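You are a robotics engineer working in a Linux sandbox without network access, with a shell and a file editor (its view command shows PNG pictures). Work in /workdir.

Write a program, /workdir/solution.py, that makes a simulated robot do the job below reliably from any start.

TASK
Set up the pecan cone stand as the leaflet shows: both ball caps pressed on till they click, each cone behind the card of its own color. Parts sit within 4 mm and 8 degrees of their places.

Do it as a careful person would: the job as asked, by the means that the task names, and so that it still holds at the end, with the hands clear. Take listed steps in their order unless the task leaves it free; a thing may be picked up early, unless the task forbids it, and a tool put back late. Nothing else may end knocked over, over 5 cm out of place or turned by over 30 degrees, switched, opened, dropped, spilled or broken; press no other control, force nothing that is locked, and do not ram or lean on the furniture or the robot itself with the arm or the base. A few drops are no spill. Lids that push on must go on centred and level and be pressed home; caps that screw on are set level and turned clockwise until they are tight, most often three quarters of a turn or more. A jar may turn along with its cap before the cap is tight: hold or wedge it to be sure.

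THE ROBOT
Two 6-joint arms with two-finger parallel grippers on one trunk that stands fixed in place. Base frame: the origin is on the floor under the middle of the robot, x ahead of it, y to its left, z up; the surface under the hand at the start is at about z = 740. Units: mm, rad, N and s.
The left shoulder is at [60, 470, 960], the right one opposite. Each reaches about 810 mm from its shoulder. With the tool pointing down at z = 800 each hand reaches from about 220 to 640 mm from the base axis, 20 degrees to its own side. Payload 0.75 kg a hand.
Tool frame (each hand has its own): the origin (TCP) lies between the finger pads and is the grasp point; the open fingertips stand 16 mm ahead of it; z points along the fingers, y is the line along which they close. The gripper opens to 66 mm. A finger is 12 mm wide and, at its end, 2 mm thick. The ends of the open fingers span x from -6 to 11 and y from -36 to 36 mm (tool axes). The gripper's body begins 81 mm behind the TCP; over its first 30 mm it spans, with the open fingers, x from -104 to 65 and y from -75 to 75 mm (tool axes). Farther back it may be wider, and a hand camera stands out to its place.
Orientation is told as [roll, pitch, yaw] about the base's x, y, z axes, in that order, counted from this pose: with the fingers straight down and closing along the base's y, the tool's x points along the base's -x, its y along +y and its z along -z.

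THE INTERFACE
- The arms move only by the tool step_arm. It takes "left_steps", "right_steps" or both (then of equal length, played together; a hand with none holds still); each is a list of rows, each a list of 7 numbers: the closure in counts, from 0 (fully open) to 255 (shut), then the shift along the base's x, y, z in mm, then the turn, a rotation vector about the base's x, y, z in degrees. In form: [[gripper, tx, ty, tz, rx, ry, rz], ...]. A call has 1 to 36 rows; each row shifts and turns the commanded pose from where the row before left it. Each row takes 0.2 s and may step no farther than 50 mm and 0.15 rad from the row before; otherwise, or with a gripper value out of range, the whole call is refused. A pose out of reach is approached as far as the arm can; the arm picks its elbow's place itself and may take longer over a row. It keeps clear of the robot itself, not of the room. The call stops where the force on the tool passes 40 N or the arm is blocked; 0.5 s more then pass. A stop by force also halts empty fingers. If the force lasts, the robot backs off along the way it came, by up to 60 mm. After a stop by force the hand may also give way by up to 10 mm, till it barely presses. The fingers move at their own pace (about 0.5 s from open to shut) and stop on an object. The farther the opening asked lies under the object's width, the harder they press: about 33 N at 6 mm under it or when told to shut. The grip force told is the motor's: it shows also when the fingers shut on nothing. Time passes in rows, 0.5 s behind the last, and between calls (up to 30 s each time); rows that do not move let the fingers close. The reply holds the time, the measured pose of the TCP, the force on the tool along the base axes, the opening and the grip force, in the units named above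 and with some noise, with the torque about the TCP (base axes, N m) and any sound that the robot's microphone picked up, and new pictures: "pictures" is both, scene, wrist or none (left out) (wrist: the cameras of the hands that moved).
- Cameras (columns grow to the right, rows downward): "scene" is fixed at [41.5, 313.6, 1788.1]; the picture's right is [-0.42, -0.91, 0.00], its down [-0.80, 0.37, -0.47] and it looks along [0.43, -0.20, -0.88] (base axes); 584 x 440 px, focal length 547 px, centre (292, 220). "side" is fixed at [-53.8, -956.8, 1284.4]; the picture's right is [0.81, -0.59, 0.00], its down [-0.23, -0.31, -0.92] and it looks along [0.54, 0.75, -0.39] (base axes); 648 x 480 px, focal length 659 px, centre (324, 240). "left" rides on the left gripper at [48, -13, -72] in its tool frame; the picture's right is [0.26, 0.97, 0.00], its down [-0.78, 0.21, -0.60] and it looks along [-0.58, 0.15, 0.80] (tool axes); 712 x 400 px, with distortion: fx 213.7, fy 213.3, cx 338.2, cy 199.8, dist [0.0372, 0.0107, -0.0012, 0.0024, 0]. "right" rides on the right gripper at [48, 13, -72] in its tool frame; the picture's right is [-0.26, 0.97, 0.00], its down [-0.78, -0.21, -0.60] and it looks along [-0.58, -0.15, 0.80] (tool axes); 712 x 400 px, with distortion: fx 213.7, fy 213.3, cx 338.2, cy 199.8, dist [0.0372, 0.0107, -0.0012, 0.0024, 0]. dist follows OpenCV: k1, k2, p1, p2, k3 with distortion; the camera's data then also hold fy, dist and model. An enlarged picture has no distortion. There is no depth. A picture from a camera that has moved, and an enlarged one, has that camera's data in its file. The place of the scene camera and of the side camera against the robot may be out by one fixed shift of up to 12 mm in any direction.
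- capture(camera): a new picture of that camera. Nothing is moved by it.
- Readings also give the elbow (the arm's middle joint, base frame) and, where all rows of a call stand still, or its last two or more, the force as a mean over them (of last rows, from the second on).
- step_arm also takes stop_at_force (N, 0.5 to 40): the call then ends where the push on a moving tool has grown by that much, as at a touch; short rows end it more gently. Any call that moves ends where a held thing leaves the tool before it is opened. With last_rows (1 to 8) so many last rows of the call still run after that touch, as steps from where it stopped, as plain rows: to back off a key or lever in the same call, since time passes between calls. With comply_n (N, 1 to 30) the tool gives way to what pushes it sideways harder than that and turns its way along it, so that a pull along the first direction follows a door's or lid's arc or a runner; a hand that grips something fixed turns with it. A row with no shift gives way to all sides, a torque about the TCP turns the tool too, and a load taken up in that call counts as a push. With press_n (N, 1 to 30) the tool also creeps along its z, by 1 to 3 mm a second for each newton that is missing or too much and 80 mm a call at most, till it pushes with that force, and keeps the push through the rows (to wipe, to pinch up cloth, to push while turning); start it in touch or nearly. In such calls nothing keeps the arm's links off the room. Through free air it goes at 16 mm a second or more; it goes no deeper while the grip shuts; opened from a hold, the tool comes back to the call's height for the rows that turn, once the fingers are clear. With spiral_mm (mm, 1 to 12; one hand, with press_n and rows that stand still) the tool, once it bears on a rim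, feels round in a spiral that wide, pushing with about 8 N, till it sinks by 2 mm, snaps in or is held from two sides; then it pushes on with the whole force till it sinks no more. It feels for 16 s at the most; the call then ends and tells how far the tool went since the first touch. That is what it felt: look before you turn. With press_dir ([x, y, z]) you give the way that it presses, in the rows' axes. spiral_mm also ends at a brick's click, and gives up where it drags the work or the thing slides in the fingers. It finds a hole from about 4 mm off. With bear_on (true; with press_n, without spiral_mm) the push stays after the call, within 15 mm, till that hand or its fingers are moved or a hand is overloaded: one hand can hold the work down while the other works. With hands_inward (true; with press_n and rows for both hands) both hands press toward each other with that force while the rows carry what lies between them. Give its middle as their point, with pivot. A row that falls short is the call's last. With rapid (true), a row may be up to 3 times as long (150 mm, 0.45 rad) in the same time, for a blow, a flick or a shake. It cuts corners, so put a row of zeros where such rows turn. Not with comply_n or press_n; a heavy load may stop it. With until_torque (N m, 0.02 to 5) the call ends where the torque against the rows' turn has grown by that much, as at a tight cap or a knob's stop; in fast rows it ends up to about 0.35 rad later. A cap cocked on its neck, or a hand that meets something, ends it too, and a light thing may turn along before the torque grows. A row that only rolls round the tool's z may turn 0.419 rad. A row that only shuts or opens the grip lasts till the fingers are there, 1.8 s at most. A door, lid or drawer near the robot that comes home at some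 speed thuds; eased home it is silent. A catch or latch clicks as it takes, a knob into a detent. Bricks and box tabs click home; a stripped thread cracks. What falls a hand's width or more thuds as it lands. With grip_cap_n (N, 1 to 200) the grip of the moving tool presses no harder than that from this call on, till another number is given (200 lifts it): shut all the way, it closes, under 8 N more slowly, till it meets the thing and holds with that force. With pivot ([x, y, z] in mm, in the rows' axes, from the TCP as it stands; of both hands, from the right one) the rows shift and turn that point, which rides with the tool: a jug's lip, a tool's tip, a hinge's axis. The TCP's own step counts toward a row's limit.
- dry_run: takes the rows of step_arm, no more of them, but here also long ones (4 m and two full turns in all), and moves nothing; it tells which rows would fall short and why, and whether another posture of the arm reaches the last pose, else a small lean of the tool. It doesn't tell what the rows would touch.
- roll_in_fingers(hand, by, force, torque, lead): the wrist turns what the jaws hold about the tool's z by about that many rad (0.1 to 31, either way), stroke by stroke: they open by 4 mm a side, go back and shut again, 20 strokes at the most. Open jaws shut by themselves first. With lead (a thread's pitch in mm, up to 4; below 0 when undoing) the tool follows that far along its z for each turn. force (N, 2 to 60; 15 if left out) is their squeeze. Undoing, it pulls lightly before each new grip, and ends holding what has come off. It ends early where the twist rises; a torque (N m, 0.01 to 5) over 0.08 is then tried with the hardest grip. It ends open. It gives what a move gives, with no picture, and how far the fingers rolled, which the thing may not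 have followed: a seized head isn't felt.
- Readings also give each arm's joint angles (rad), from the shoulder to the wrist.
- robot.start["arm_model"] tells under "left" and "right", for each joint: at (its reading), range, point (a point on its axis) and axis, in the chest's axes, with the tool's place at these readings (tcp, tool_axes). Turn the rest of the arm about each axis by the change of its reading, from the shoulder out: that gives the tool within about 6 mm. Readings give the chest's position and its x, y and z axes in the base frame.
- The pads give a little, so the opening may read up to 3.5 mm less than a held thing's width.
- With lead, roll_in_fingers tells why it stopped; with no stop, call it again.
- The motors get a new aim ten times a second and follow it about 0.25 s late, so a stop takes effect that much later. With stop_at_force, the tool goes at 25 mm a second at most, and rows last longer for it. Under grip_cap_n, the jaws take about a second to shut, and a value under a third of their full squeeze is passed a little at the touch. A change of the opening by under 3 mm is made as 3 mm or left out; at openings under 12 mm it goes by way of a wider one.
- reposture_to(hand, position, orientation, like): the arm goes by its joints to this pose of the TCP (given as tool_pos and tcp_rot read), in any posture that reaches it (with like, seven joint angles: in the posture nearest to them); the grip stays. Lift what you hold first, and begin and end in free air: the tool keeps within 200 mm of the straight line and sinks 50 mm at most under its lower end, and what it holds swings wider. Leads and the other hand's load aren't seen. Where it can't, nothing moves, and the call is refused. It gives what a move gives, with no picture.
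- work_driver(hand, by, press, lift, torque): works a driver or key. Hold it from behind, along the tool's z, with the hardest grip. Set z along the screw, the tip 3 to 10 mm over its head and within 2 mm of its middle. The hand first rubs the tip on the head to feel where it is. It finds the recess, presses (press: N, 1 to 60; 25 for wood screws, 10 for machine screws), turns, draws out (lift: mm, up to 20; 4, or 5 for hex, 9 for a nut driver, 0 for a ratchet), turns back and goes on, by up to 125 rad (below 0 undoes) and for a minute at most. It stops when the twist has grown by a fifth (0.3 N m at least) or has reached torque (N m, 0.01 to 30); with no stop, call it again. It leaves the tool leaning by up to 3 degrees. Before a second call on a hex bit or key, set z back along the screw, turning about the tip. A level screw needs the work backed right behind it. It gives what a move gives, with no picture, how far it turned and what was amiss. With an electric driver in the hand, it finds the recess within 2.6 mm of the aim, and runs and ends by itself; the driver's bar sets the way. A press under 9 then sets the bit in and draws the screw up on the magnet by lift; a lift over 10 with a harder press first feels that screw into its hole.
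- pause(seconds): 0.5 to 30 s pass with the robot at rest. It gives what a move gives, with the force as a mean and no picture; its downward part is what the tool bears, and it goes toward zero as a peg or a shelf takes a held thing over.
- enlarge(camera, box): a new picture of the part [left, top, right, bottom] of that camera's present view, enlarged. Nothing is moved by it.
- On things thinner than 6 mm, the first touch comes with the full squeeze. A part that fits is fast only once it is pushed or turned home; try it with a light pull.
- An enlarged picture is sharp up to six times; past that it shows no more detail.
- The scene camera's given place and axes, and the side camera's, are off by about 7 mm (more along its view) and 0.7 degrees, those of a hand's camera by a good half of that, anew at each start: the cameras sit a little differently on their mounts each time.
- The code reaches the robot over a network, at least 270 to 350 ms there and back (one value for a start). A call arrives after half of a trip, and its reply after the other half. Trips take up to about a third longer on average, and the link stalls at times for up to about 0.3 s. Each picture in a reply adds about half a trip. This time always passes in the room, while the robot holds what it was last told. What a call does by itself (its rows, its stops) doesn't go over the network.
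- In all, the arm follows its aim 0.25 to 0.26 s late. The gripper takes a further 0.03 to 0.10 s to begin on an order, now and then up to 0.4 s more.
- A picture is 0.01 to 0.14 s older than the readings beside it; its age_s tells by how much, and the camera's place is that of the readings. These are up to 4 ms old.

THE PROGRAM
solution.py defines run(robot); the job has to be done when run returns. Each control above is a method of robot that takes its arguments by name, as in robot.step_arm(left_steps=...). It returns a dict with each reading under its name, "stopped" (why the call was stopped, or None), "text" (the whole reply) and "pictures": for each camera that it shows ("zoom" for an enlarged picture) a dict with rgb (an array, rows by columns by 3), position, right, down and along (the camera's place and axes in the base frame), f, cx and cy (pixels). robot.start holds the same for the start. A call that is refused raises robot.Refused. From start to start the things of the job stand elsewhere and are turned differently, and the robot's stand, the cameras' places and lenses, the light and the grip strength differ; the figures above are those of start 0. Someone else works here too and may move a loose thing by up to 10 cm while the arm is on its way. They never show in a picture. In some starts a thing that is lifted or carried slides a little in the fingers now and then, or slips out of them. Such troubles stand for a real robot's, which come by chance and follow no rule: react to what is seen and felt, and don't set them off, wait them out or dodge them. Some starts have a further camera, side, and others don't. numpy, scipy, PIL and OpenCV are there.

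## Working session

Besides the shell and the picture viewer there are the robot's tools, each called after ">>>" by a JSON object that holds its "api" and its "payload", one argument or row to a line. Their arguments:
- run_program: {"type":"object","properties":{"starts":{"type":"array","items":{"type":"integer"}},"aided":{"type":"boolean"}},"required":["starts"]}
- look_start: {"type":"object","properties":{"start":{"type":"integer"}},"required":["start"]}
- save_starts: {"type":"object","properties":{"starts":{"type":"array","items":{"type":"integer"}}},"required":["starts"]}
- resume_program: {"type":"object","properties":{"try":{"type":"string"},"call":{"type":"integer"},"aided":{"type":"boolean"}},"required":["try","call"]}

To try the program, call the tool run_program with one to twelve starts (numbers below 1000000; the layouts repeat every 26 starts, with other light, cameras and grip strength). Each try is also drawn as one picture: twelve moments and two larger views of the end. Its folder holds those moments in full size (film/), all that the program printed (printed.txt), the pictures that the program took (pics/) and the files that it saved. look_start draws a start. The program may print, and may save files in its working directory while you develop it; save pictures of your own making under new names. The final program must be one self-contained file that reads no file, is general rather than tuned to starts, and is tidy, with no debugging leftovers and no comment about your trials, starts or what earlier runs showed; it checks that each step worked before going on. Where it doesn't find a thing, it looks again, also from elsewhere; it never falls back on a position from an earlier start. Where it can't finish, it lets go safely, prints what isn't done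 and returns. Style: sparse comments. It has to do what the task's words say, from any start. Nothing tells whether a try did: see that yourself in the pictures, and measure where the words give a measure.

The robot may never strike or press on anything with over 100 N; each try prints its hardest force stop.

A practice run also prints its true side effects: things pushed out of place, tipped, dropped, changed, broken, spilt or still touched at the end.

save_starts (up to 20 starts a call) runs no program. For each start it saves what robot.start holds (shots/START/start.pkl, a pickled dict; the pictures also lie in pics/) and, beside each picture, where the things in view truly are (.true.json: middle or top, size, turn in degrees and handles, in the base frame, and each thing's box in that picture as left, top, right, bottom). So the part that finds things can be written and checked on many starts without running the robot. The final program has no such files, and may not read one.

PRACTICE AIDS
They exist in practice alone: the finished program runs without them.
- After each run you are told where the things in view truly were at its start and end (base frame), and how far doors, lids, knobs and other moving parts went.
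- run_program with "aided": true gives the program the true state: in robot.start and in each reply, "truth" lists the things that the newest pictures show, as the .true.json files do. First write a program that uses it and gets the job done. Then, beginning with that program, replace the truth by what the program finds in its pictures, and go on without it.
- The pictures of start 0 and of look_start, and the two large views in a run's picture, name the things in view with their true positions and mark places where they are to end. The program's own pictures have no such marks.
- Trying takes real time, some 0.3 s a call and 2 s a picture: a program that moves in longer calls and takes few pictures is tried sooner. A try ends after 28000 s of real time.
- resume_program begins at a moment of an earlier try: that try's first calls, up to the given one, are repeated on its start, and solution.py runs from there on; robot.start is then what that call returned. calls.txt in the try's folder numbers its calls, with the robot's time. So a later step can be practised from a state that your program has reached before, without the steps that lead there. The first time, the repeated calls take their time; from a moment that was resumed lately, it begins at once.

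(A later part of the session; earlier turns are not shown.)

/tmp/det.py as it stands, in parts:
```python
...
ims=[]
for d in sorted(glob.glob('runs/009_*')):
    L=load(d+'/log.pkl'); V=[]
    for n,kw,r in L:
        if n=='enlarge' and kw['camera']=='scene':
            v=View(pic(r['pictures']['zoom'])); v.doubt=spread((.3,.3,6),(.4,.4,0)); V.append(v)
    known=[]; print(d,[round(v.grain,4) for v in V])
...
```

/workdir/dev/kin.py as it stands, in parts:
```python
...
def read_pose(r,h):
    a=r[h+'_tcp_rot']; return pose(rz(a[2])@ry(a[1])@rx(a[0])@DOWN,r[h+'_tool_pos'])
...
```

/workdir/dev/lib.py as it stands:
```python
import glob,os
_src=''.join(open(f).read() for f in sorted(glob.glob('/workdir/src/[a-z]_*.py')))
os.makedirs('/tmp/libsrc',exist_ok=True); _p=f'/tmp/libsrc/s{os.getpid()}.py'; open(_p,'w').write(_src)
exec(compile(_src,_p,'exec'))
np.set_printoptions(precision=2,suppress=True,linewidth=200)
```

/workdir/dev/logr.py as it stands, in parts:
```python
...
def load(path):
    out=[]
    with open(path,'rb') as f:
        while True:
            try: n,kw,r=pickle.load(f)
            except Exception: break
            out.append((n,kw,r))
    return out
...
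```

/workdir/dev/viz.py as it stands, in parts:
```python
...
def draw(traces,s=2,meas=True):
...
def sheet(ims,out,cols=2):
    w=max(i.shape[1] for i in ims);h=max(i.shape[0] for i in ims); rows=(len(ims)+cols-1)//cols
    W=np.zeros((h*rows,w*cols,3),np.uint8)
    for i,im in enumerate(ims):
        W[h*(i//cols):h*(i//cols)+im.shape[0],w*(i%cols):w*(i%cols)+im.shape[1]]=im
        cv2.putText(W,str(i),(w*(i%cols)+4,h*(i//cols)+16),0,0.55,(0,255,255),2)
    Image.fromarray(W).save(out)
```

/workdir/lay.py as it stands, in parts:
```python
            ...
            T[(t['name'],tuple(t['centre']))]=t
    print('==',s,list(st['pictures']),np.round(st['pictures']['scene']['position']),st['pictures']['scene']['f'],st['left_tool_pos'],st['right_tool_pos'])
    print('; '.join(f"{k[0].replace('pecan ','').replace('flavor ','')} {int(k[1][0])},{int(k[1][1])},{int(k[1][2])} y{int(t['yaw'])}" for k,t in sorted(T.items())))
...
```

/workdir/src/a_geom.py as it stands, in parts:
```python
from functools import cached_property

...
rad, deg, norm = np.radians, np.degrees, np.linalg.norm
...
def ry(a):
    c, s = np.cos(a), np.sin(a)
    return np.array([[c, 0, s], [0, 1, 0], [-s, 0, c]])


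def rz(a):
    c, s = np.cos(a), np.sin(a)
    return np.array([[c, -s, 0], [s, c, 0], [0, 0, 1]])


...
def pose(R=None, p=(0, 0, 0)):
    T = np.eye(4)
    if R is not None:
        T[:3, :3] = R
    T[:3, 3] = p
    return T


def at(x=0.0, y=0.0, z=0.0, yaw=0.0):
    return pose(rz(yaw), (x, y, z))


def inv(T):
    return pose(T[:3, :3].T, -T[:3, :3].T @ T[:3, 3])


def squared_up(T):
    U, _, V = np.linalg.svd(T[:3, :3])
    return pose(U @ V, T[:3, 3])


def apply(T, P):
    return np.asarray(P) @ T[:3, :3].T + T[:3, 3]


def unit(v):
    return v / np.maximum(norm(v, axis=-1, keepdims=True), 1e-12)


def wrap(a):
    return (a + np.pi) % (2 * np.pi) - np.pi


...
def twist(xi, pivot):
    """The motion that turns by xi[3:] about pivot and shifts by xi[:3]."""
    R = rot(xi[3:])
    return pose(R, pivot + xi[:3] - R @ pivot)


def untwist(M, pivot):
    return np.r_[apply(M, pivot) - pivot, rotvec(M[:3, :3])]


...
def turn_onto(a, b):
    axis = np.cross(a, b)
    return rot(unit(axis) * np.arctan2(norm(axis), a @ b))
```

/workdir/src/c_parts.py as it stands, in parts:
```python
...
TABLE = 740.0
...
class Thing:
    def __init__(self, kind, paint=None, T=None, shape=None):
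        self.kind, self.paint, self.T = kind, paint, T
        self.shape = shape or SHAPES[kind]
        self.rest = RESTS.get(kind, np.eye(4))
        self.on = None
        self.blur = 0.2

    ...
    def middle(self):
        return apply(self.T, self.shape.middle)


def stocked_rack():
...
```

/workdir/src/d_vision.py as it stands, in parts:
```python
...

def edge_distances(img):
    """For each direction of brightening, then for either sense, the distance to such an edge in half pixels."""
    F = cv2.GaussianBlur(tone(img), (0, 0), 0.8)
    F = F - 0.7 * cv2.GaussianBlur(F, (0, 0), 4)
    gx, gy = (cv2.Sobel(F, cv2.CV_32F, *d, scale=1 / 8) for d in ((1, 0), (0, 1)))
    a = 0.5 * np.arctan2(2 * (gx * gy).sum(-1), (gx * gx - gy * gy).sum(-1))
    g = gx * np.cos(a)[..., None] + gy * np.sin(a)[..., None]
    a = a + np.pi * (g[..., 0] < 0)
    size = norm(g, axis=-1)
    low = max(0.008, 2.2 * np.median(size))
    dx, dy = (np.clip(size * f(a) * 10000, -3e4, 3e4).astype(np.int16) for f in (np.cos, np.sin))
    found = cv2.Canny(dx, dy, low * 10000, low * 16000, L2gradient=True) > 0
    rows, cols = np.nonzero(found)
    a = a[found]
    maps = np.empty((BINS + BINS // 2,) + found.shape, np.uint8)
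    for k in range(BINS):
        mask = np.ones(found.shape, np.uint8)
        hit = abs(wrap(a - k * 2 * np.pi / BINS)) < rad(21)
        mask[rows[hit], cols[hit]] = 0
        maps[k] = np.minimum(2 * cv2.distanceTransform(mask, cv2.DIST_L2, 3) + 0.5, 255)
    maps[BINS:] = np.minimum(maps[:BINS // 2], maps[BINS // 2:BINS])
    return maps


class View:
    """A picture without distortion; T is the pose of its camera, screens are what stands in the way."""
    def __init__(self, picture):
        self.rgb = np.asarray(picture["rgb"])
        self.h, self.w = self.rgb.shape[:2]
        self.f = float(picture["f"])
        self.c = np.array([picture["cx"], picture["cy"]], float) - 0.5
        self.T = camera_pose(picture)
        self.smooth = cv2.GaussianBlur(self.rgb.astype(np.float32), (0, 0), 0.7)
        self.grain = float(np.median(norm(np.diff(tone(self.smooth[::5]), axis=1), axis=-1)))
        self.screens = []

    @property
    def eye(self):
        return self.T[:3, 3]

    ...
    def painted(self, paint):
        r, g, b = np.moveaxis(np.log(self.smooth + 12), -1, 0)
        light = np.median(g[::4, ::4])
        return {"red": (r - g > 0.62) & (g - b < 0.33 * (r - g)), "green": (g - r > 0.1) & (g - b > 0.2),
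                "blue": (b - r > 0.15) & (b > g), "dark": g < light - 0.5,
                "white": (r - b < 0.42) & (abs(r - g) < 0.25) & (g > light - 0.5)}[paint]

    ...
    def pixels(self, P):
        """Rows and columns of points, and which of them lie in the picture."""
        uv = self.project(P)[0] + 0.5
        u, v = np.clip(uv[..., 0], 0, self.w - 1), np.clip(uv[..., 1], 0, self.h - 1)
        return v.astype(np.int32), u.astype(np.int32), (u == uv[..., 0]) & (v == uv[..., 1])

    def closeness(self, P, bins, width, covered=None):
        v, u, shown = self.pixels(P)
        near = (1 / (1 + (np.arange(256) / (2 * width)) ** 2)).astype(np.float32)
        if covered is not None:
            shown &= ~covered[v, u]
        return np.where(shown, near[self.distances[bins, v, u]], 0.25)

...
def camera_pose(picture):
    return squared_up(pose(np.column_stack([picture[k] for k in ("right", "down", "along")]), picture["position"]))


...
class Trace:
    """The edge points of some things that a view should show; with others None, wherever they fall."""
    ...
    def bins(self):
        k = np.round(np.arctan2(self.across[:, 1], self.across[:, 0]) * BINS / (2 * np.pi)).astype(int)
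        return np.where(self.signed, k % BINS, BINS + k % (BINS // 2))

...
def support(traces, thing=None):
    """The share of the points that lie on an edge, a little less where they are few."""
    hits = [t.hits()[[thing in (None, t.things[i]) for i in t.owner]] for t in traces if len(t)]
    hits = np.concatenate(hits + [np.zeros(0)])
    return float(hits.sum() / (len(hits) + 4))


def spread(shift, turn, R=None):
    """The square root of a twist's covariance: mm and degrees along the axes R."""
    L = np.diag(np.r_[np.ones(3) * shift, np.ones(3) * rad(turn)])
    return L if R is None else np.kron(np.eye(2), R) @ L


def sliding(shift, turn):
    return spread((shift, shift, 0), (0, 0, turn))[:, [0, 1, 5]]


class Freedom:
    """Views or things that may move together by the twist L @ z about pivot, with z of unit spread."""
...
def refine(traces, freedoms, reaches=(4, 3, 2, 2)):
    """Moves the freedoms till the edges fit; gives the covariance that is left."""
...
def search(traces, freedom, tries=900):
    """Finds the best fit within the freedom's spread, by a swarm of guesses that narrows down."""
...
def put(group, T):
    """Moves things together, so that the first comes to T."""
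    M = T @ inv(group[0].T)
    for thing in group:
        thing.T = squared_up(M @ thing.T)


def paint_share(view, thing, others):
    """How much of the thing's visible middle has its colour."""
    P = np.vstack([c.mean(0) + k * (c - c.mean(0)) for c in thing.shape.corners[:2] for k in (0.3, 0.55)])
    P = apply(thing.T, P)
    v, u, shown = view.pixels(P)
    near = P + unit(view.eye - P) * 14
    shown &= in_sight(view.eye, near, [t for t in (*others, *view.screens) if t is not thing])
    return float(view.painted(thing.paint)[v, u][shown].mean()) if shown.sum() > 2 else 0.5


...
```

View /tmp/a.png

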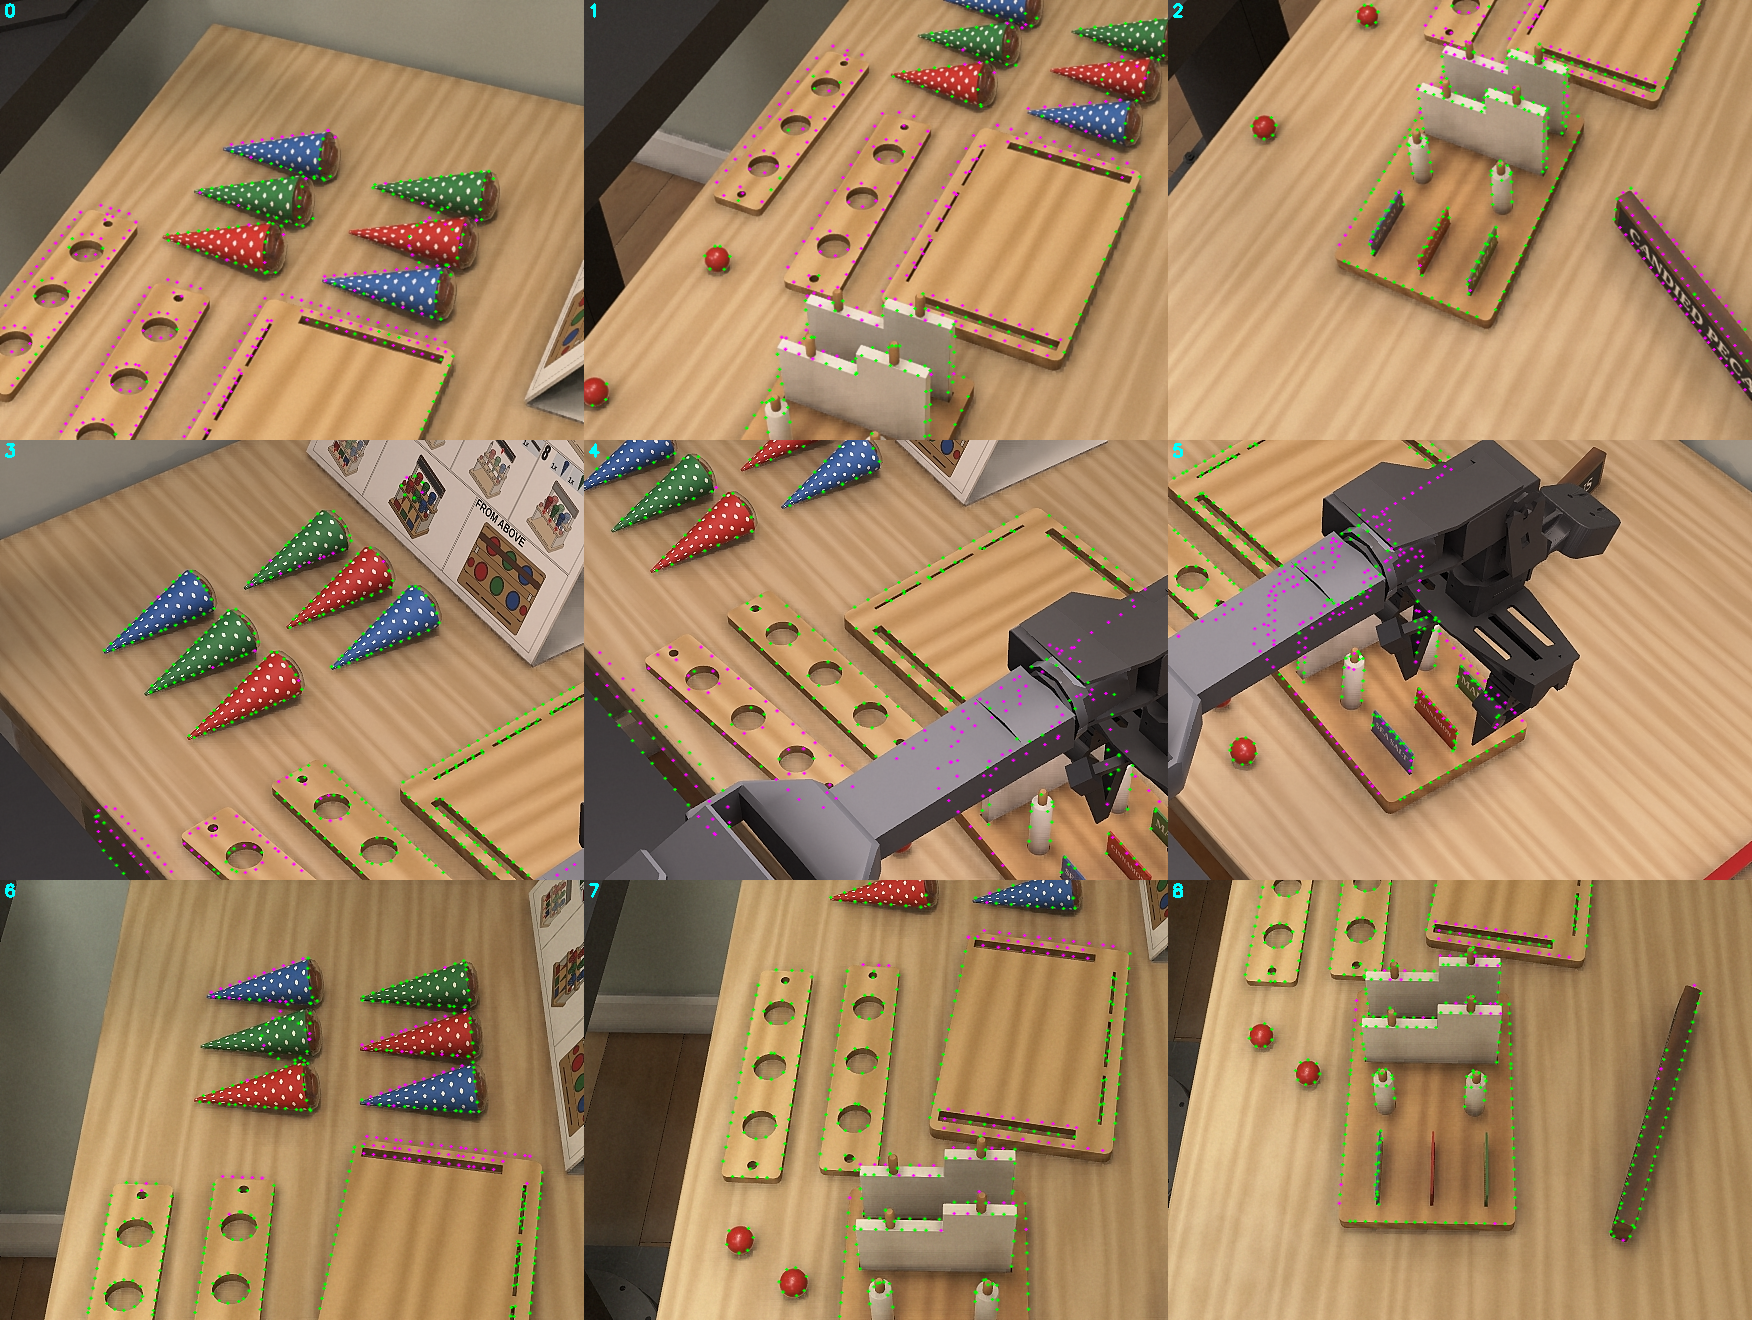

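View /tmp/b.png

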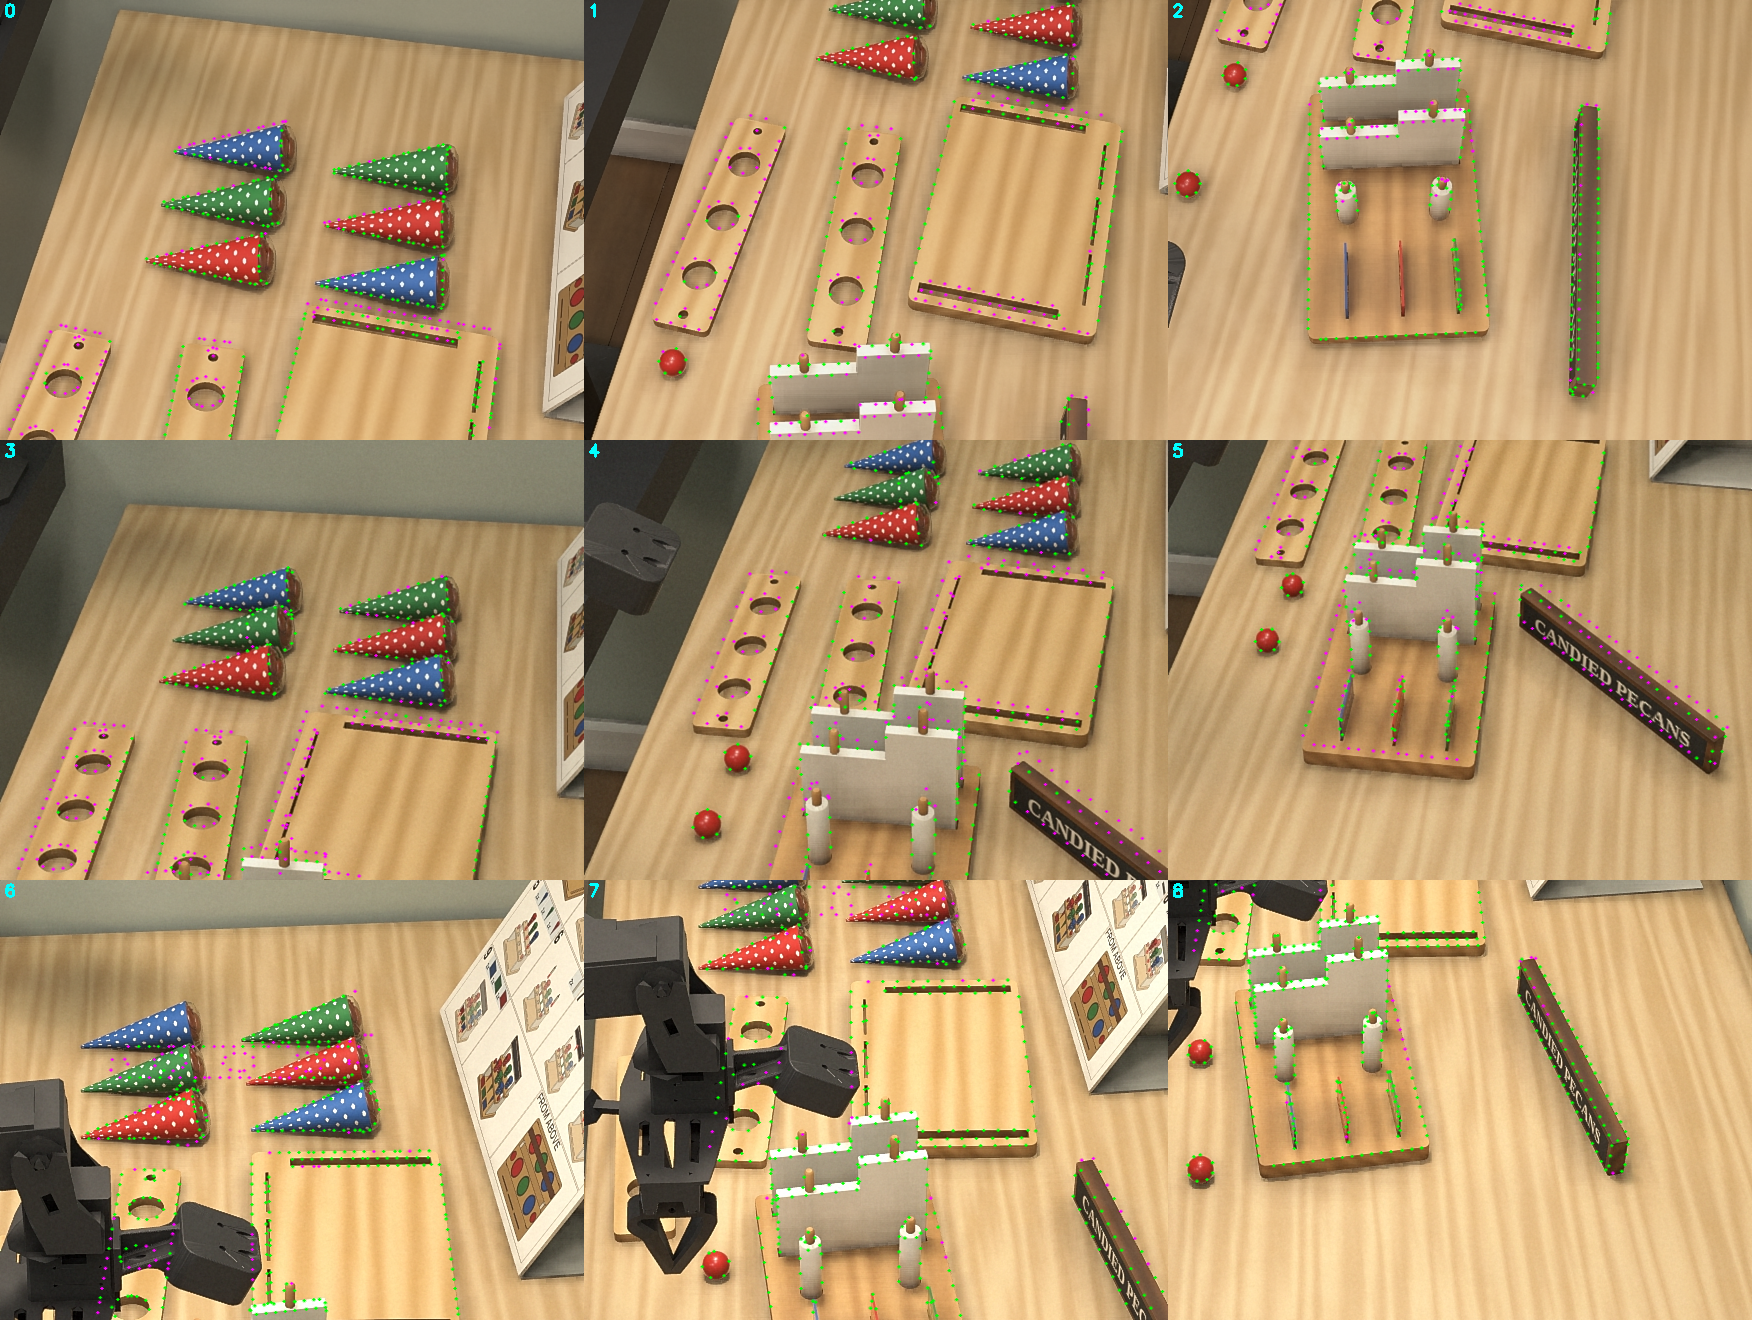

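```bash
cd /workdir; python3 - <<'E'
s=open('src/d_vision.py').read()
a=s.index('def paint_share')
s=s[:a]+'''def paint_share(traces, thing):
    """How much of what lies just within the thing's edges has its colour."""
    shares = [np.zeros(0)]
    for t in traces:
        if len(t) and thing in t.things:
            u, v = (t.uv + 2.5 * t.across + 0.5)[t.owner == t.things.index(thing)].astype(int).T
            shares.append(t.view.painted(thing.paint)[np.clip(v, 0, t.view.h - 1), np.clip(u, 0, t.view.w - 1)])
    shares = np.concatenate(shares)
    return float(shares.sum() / (len(shares) + 1))


def quality(traces, thing):
    """How sure it is, from 0 to 1, that the thing and those traced with it lie where they are put."""
    if thing.paint in (None, "white"):
        return support(traces)
    return support(traces) * min(1, paint_share(traces, thing) / 0.55)


def likely_places(view, group, centre, size, level, others):
    """Poses on a level at which the edges of a group of things might lie, the likeliest first."""
    root = group[0]
    step = 3 if root.shape.radius < 80 else 6
    grid = np.mgrid[-size[0]:size[0] + 1:step, -size[1]:size[1] + 1:step].transpose(1, 2, 0) + centre[:2]
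    covered = view.covered(others)
    height = level + apply(root.rest, root.shape.middle)[2]
    v, u, shown = view.pixels(np.dstack([grid, np.full(grid.shape[:2], height)]))
    if root.paint:
        shown &= cv2.blur((view.painted(root.paint) & ~covered).astype(np.float32), (5, 5))[v, u] > 0.3
    if not shown.any():
        return []
    centre = grid[shown].mean(0)
    rows, cols = (np.flatnonzero(shown.any(axis)) for axis in (1, 0))
    grid, shown = (a[rows[0]:rows[-1] + 1, cols[0]:cols[-1] + 1] for a in (grid, shown))
    width = 0.7 * step * view.f / norm(np.r_[centre, level] - view.eye)
    near = (255 / (1 + (np.arange(256) / (2 * width)) ** 2)).astype(np.uint8)[view.distances]
    near[:, covered] = 64
    K = np.array([[view.f, 0, view.c[0]], [0, view.f, view.c[1]], [0, 0, 1]]) @ view.T[:3, :3].T
    yaws = rad(np.arange(0, root.period, 5))
    fits = np.zeros((len(yaws),) + shown.shape, np.float32)
    for fit, yaw in zip(fits, yaws):
        put(group, at(*centre, level, yaw) @ root.rest)
        trace = Trace(view, group, None, pitch=3, most=70)
        for P, k in zip(trace.P + np.r_[grid[0, 0] - centre, 0] - view.eye, trace.bins()):
            fit += cv2.warpPerspective(near[k], K @ np.c_[step * Y, step * X, P], shown.shape[::-1],
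                                       flags=cv2.WARP_INVERSE_MAP | cv2.INTER_NEAREST, borderValue=64)
        fit *= shown / (255 * max(len(trace), 1))
    places = []
    while len(places) < 7 and fits.max() > 0.36:
        i, *cell = np.unravel_index(fits.argmax(), fits.shape)
        places.append(at(*grid[tuple(cell)], level, yaws[i]) @ root.rest)
        fits[(abs(wrap(yaws - yaws[i])) < 0.4)[:, None, None] & (norm(grid - grid[tuple(cell)], axis=2) < 18)] = 0
    return places


def detect(view, group, centre, size, others, level=TABLE):
    """Fits of a group of things that rests somewhere in an area, each as quality and pose."""
    root, before = group[0], view.T
    found = []
    for T in likely_places(view, group, np.array(centre, float), size, level, others):
        put(group, T)
        ray = turn_onto(Z, unit(root.middle - view.eye))
        doubt = spread((0.1, 0.1, view.doubt[0]), view.doubt[1], ray)
        freedoms = [Freedom(group, sliding(5, 4), root.middle), Freedom([view], doubt, root.middle)]
        refine([Trace(view, group, others, most=150)], freedoms, (6, 4, 3))
        trace = Trace(view, group, others, most=9999)
        refine([trace], freedoms, (3, 2))
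        shown = len(trace) / max(len(Trace(view, group, None, most=9999)), 1)
        found.append((quality([trace], root) * min(1, 0.45 + shown), root.T))
        view.T = before
    return sorted(found, key=lambda fit: -fit[0])
'''
s=s.replace('''        self.screens = []

    @property''','''        self.screens, self.paints = [], {}

    @property''')
s=s.replace('''        r, g, b = np.moveaxis(np.log(self.smooth + 12), -1, 0)
        light = np.median(g[::4, ::4])
        return {"red": (r - g > 0.62) & (g - b < 0.33 * (r - g)), "green": (g - r > 0.1) & (g - b > 0.2),
                "blue": (b - r > 0.15) & (b > g), "dark": g < light - 0.5,
                "white": (r - b < 0.42) & (abs(r - g) < 0.25) & (g > light - 0.5)}[paint]''','''        if not self.paints:
            r, g, b = np.moveaxis(np.log(self.smooth + 12), -1, 0)
            light = np.percentile(g[::4, ::4], 75)
            self.paints = {"red": (r - g > 0.62) & (g - b < 0.33 * (r - g)), "green": (g - r > 0.1) & (g - b > 0.2),
                           "blue": (b - r > 0.15) & (b > g), "dark": g < light - 0.5,
                           "white": (r - b < 0.42) & (abs(r - g) < 0.25) & (g > light - 0.6)}
        return self.paints[paint]''')
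s=s.replace('''    def closeness(self, P, bins, width, covered=None):
        v, u, shown = self.pixels(P)
        near = (1 / (1 + (np.arange(256) / (2 * width)) ** 2)).astype(np.float32)
        if covered is not None:
            shown &= ~covered[v, u]
''','''    def closeness(self, P, bins, width):
        v, u, shown = self.pixels(P)
        near = (1 / (1 + (np.arange(256) / (2 * width)) ** 2)).astype(np.float32)
''')
open('src/d_vision.py','w').write(s)
s=open('src/c_parts.py').read()
s=s.replace('''        self.on = None
''','''        self.period = {"cap": 1, "post": 1, "shelf": 180, "sign": 180}.get(kind, 360)
        self.on = None
''')
open('src/c_parts.py','w').write(s)
E
sed -i 's/v.doubt=spread((.3,.3,6),(.4,.4,0))/v.doubt=(12,.5)/' /tmp/det.py
cat > src/e_arm.py <<'E'


# ---------------------------------------------------------------- arms

UPPER, FORE, HAND, BEND = 305.94, 300.0, 199.7, 0.1974
LOW, HIGH = np.array([[-3.05, -1.81, 0.04, -3.05, -1.83, -3.05], [3.05, 1.22, 3.1, 3.05, 2.19, 3.05]])
SIDES = {"left": -1.0, "right": 1.0}


def shoulder(side):
    return np.array([60.0, -470.0 * side, 960.0])


def chain(side, q):
    """The tool's pose, the joints' axes, a point on each, and the frames of upper arm and forearm."""
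    waist = rz(side * q[0])
    upper, fore = waist @ ry(q[1] + BEND), waist @ ry(q[1] + q[2])
    rolled = fore @ rz(side * q[3])
    R = rolled @ ry(q[4]) @ rz(side * q[5])
    top = shoulder(side)
    elbow = top + upper[:, 2] * UPPER
    wrist = elbow + fore[:, 2] * FORE
    axes = np.array([side * Z, waist[:, 1], waist[:, 1], side * fore[:, 2], rolled[:, 1], side * R[:, 2]])
    points = np.array([top, top, elbow, wrist, wrist, wrist])
    return pose(R, wrist + R[:, 2] * HAND), axes, points, (pose(upper, top), pose(rolled, elbow))


def forward(side, q):
    return chain(side, q)[0]


def jacobian(side, q, pivot):
    _, axes, points, _ = chain(side, q)
    return np.vstack([np.cross(axes, pivot - points).T, axes.T])


def inverse(side, T, like=None):
    """Joint angles with the elbow up, or None beyond the reach."""
    x, y, z = T[:3, 3] - HAND * T[:3, 2] - shoulder(side)
    d = math.hypot(x, y, z)
    if not 120 < d < UPPER + FORE - 0.01:
        return None
    heading, pitch = math.atan2(y, x), math.atan2(math.hypot(x, y), z)
    q1 = pitch - math.acos((UPPER ** 2 + d * d - FORE ** 2) / (2 * UPPER * d)) - BEND
    pitch += math.acos((FORE ** 2 + d * d - UPPER ** 2) / (2 * FORE * d))
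    M = (rz(heading) @ ry(pitch)).T @ T[:3, :3]
    q = np.array([side * heading, q1, pitch - q1, side * math.atan2(M[1, 2], M[0, 2]),
                  math.acos(min(max(M[2, 2], -1), 1)), side * math.atan2(M[2, 1], -M[2, 0])])
    if like is None:
        return q
    flipped = q * [1, 1, 1, 1, -1, 1] + [0, 0, 0, np.pi, 0, np.pi]
    return min((like + wrap(option - like) for option in (q, flipped)), key=lambda option: norm(option - like))


def levers(side, q):
    """For each joint, the levers (m) of weights at elbow, wrist, along the tool and beside it."""
    T, axes, points, _ = chain(side, q)
    arms = np.array([points[2] - points[1], points[3] - points[2], 200 * T[:3, 2], 200 * T[:3, 0]])
    carried = np.arange(6)[:, None] <= [1, 2, 5, 5]
    return axes @ np.cross(Z, arms).T * carried / 1000
E
cat > /tmp/cal.py <<'E'
import sys,time,pickle; sys.path.insert(0,'dev')
from lib import *; from logr import load,pic; from viz import *; import kin
class A: pass
SIG=np.r_[rad([1.5,1,1,3,2,3]),[.01,.01],[4,4,6],rad([.4,.4,.4]),2.]
def eye_of(a,q,p):
    q=q+p[:6]; q[1:3]+=p[6:8]*(levers(a.side,q)[1:3,:2].sum(1)-[.4,.25])/.25
    return at(0,0,p[14])@forward(a.side,q)@twist(p[8:14],a.told[:3,3])@a.told
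class Cal:
    def __init__(s,a): s.a=a; s.z=np.zeros(15); s.views=[]
    def set(s,z):
        for v in s.views: v.T=squared_up(eye_of(s.a,v.q,z*SIG)@inv(eye_of(s.a,v.q,s.z*SIG))@v.T)
        s.z=z
    def J(s,v):
        T=eye_of(s.a,v.q,s.z*SIG)
        return np.array([untwist(eye_of(s.a,v.q,(s.z+d)*SIG)@inv(T),T[:3,3]) for d in np.eye(15)*1e-3]).T*1e3
    def motion(s,t):
        if t.view not in s.views: return np.zeros((len(t),15))
        return -t.motion(t.view.eye)@s.J(t.view)
ims=[]; OUT={}
for d in sorted(glob.glob('runs/009_*')):
    L=load(d+'/log.pkl'); V=[]; W=[]; F=[]; arms={}
    for h in SIDES:
        a=arms[h]=A(); a.side=SIDES[h]; a.told=inv(kin.read_pose(L[0][2],h))@camera_pose(L[0][2]['pictures'][h]); a.cal=Cal(a)
    for n,kw,r in L:
        if 'right_tool_pos' in r: last=r
        if n=='enlarge':
            v=View(pic(r['pictures']['zoom'])); v.doubt=(12,.5); v.cam=kw['camera']
            if v.cam in ('scene','side'): V.append(v)
            else:
                a=v.a=arms[v.cam]; v.q=inverse(a.side,v.T@inv(a.told)); v.wd=last[v.cam+'_gripper_width']; (W if kw['box'][0]==119 else F).append(v)
    known=[]; t0=time.time()
    for kind,paint,n in (('rack',None,1),('base',None,1),('shelf',None,2),('sign','dark',1),('cone','red',2),('cone','green',2),('cone','blue',2),('cap','red',2)):
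        g=stocked_rack() if kind=='rack' else [Thing(kind,paint,np.eye(4))]
        Fd=sorted([f for v in V if v.cam=='scene' for f in detect(v,g,(520,0),(330,520),known)],key=lambda f:-f[0]); got=[]
        for q,T in Fd:
            m=apply(T,g[0].shape.middle)
            if all(norm(m-o[1])>(30 if kind=='cap' else 45) for o in got): got.append((q,m,T))
        for q,m,T in got[:n]:
            if q>.68: g=stocked_rack() if kind=='rack' else [Thing(kind,paint,np.eye(4))]; put(g,T); known+=g
        print(kind,[round(q,2) for q,m,T in got[:n+1]],end=' ')
    print('%.1fs'%(time.time()-t0)); t0=time.time()
    fam=lambda r:[r]+[t for t in known if t.on is r]
    roots=[t for t in known if t.on is None]
    FR=[Freedom(fam(r),sliding(3,1.5),r.middle) for r in roots]+[Freedom(known,sliding(15,.8),np.array([500,0,740.]))]
    TR=[]
    for c in ('scene','side'):
        vs=[v for v in V if v.cam==c]; f=Freedom(vs,spread(9,.7),vs[0].eye); T=[Trace(v,known) for v in vs]
        if c=='side': search(T,Freedom(vs,spread(12,.9),vs[0].eye))
        TR+=T; FR.append(f); refine(TR,FR,(5,4,3))
    FR+=[a.cal for a in arms.values()]
    C=refine(TR,FR,(2,)); log=[]
    for v in W:
        a=v.a; v.T=eye_of(a,v.q,a.cal.z*SIG); k=sum(len(f.z) for f in FR[:FR.index(a.cal)]); J=a.cal.J(v)
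        S=J@C[k:k+15,k:k+15]@J.T+spread(2.5,.5)**2
        if not a.cal.views: S+=spread((12,12,0),0)**2
        Ls=np.linalg.cholesky(S)*1.3
        f=Freedom([v],Ls,v.eye); T0=v.T; t=Trace(v,known); search([t],f,1500); t=Trace(v,known); refine([t],[f],(5,4,3,2)); sup=support([t]); err=untwist(v.T@inv(T0),v.eye); log.append('%.2f(%.0f,%.1f)'%(sup,norm(err[:3]),deg(norm(err[3:]))))
        if sup<.5: continue
        own=Freedom([v],spread(.4,.08),v.eye); own.z=np.linalg.solve(own.L,untwist(v.T@inv(T0),T0[:3,3])); own.pivot=T0[:3,3].copy(); v.own=own
        a.cal.views.append(v); FR.append(own); TR.append(t); C=refine(TR,FR,(3,2))
    TR=[Trace(t.view,known) for t in TR]; C=refine(TR,FR,(3,2,2))
    print(' '.join(log),'%.1fs'%(time.time()-t0))
    for h,a in arms.items():
        p=a.cal.z*SIG; k=sum(len(f.z) for f in FR[:FR.index(a.cal)]); sd=np.sqrt(np.diag(C)[k:k+15])*SIG
        R=np.array([v.own.L@v.own.z for v in a.cal.views]); print(h,deg(p[:8]),p[8:11],deg(p[11:14]),p[14].round(1),'res',R[:,:3].std().round(2),deg(R[:,3:].std()).round(3))
        a.mount=twist(p[8:14],a.told[:3,3])@a.told; a.p=p
    print('sd',deg(sd[:8]),sd[8:11],deg(sd[11:14]),sd[14].round(1)); print([(t.kind,*t.middle[:2].round(1).tolist()) for t in roots[:4]])
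    ims+=[draw([Trace(v,known)],1) for v in W]
    for v in V+W+F: v.__dict__.pop('distances',None); v.paints={}
    OUT[d]=dict(mount={h:a.mount for h,a in arms.items()},p={h:a.p for h,a in arms.items()},fixed=[(v.cam,v.T) for v in V],wrist=[(v.cam,v.T) for v in W],known=[(t.kind,t.paint,t.T) for t in known])
pickle.dump(OUT,open('/tmp/cal.pkl','wb'))
sheet(ims[:16:2],'/tmp/a.png',2)
E
sed -i 's/^from functools import cached_property$/import math\nfrom functools import cached_property/' src/a_geom.py; time python3 /tmp/cal.py
```

```text
rack [0.93, 0.49] base [0.97, 0.42] shelf [0.96, 0.96, 0.67] sign [0.97, 0.74] cone [0.88, 0.84, 0.66] cone [0.85, 0.85, 0.37] cone [0.92, 0.84, 0.31] cap [0.77, 0.77] 8.8s
0.61(27,6.7) 0.78(4,0.4) 0.70(1,0.1) 0.76(2,0.4) 0.64(2,0.3) 0.79(0,0.1) 0.81(1,0.2) 0.86(1,0.2) 0.76(11,2.1) 0.75(7,0.2) 0.80(1,0.3) 0.85(2,0.3) 0.80(1,0.1) 0.82(1,0.2) 0.92(1,0.2) 0.89(2,0.2) 6.7s
left [ 0.19 -0.42  0.38  1.33 -1.33 -0.82  0.16 -0.26] [ 2.4  -5.11 -5.1 ] [ 0.23 -0.04  0.05] 1.0 res 0.13 0.026
right [-1.98 -0.47  0.43  3.08  2.28  3.34  0.25 -0.01] [-3.6  -0.81 -2.27] [-0.26  0.12  0.06] -1.2 res 0.21 0.049
sd [0.07 0.15 0.25 0.06 0.24 0.41 0.09 0.46] [0.27 0.38 0.71] [0.04 0.05 0.4 ] 1.5
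[('rack', 501.0, -228.1), ('base', 556.9, 63.7), ('shelf', 398.4, 55.6), ('shelf', 289.9, 127.6)]
rack [0.51, 0.45] base [0.94, 0.53] shelf [0.93, 0.87, 0.65] sign [0.63, 0.5] cone [0.91, 0.88, 0.55] cone [0.92, 0.89, 0.64] cone [0.93, 0.92, 0.6] cap [0.8, 0.48, 0.35] 10.6s
0.70(16,1.8) 0.73(3,0.5) 0.83(4,0.2) 0.91(1,0.2) 0.70(2,0.1) 0.78(0,0.2) 0.84(0,0.1) 0.73(0,0.1) 0.84(17,1.7) 0.86(6,0.4) 0.82(1,0.3) 0.81(1,0.3) 0.76(2,0.2) 0.92(1,0.2) 0.93(1,0.2) 0.83(2,0.4) 6.2s
left [-0.12 -0.11  0.47 -0.36  1.02 -0.35  0.03 -0.84] [-1.56  2.18 -5.08] [-0.25  0.02 -0.01] 2.4 res 0.15 0.036
right [-0.7  -0.3   0.38  1.89  0.69 -0.18 -0.03  0.19] [-3.52  1.02 -1.33] [ 0.05 -0.22 -0.02] 0.1 res 0.1 0.021
sd [0.08 0.19 0.28 0.07 0.27 0.41 0.1  0.48] [0.35 0.43 0.82] [0.05 0.07 0.4 ] 1.6
[('base', 577.4, -5.3), ('shelf', 393.0, 28.7), ('shelf', 304.1, 26.3), ('cone', 400.3, 255.9)]
rack [0.96, 0.45] base [0.98, 0.47] shelf [0.97, 0.97, 0.68] sign [0.89, 0.72] cone [0.9, 0.9, 0.17] cone [0.86, 0.75, 0.59] cone [0.93, 0.9] cap [0.81, 0.81, 0.09] 8.6s
0.70(21,1.3) 0.82(4,0.5) 0.83(1,0.3) 0.86(1,0.5) 0.76(2,0.2) 0.87(0,0.2) 0.86(0,0.2) 0.85(0,0.1) 0.74(8,5.3) 0.87(7,0.8) 0.81(1,0.3) 0.85(1,0.2) 0.81(1,0.2) 0.86(1,0.2) 0.94(1,0.2) 0.80(0,0.4) 6.8s
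left [ 0.26 -0.   -0.42 -0.5   1.27 -4.52 -0.06  0.32] [ 2.93 -4.03 -2.72] [-0.52  0.41  0.11] 0.5 res 0.13 0.047
right [-0.33 -0.13  0.27  0.56  0.61 -0.9   0.09 -0.02] [ 6.23 -0.71 -4.69] [-0.1   0.27  0.  ] 0.3 res 0.1 0.021
sd [0.07 0.15 0.25 0.05 0.25 0.41 0.09 0.47] [0.26 0.43 0.71] [0.04 0.05 0.39] 1.5
[('rack', 522.5, -190.0), ('base', 615.4, 105.5), ('shelf', 354.1, 64.1), ('shelf', 443.7, 73.1)]
rack [0.96, 0.41] base [0.99, 0.5] shelf [0.98, 0.96, 0.65] sign [0.61, 0.54] cone [0.82, 0.78, 0.61] cone [0.88, 0.83, 0.3] cone [0.9, 0.9, 0.38] cap [0.8, 0.79, 0.0] 8.5s
0.72(5,0.9) 0.85(6,0.5) 0.76(1,0.2) 0.85(2,0.0) 0.80(1,0.3) 0.85(1,0.1) 0.90(1,0.2) 0.84(3,0.3) 0.62(13,5.0) 0.75(2,0.6) 0.81(2,0.4) 0.85(3,0.1) 0.69(1,0.2) 0.82(1,0.2) 0.90(1,0.1) 0.85(2,0.4) 6.7s
left [ 0.24  0.23 -0.19 -0.92 -0.81 -3.94  0.02 -0.88] [-3.85  1.32  7.3 ] [0.31 0.4  0.07] 1.8 res 0.15 0.041
right [ 0.17  0.17 -0.24 -0.33 -0.91 -0.66 -0.2   0.42] [-4.68  2.21 -1.66] [ 0.15  0.4  -0.04] 0.7 res 0.19 0.032
sd [0.07 0.16 0.25 0.06 0.25 0.41 0.1  0.46] [0.25 0.37 0.7 ] [0.04 0.05 0.4 ] 1.6
[('rack', 478.7, -243.6), ('base', 585.1, 83.9), ('shelf', 302.7, 25.6), ('shelf', 433.5, 32.6)]
rack [0.94, 0.5] base [0.97, 0.54] shelf [0.97, 0.94, 0.84] sign [0.96, 0.84] cone [0.79, 0.79, 0.35] cone [0.85, 0.84, 0.6] cone [0.9, 0.86, 0.59] cap [0.77, 0.74, 0.09] 9.0s
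0.68(13,2.1) 0.85(7,0.3) 0.78(2,0.1) 0.75(1,0.4) 0.71(1,0.1) 0.83(1,0.1) 0.88(1,0.1) 0.86(1,0.1) 0.75(5,2.2) 0.84(3,0.1) 0.85(1,0.3) 0.87(1,0.1) 0.78(1,0.1) 0.82(0,0.1) 0.88(0,0.1) 0.92(1,0.1) 7.0s
left [ 0.49  0.07 -0.11 -1.12 -1.19 -0.53  0.04 -0.38] [-2.12 -2.88  2.91] [-0.11  0.09  0.04] 1.3 res 0.11 0.026
right [-0.6  -0.13  0.08  1.29 -0.74  0.41 -0.02  0.3 ] [-4.81 -2.07  0.97] [-0.16 -0.2   0.01] -0.1 res 0.11 0.018
sd [0.07 0.15 0.25 0.06 0.25 0.41 0.09 0.46] [0.24 0.37 0.7 ] [0.04 0.05 0.4 ] 1.5
[('rack', 478.2, -240.2), ('base', 573.4, 64.1), ('shelf', 316.5, 33.9), ('shelf', 424.2, 35.8)]
rack [0.93, 0.49] base [0.92, 0.58] shelf [0.71, 0.43, 0.43] sign [0.91, 0.73] cone [0.84, 0.84, 0.54] cone [0.89, 0.87, 0.64] cone [0.9, 0.88, 0.6] cap [0.79, 0.77, 0.2] 10.0s
0.76(23,1.0) 0.88(1,0.7) 0.80(2,0.0) 0.76(2,0.4) 0.69(2,0.1) 0.80(1,0.1) 0.80(1,0.1) 0.88(1,0.1) 0.81(12,5.4) 0.87(9,0.5) 0.93(2,0.5) 0.84(2,0.3) 0.86(1,0.1) 0.80(1,0.1) 0.86(0,0.2) 0.86(1,0.4) 6.6s
left [-0.   -0.17 -0.22  1.89 -2.65 -4.75  0.06  0.23] [-2.66  7.66  1.93] [ 0.31 -0.04  0.03] 0.8 res 0.15 0.026
right [-0.46  0.02 -0.13 -0.5  -0.04 -0.41 -0.02 -0.02] [ 2.59  1.58 -2.05] [-0.26  0.28 -0.01] 0.4 res 0.17 0.025
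sd [0.07 0.14 0.25 0.06 0.25 0.41 0.09 0.46] [0.25 0.4  0.68] [0.04 0.05 0.39] 1.5
[('rack', 436.7, -228.8), ('base', 537.8, 63.5), ('shelf', 352.4, 62.6), ('sign', 668.0, -249.2)]
real	1m40.456s
user	2m1.192s
sys	0m1.682s
```

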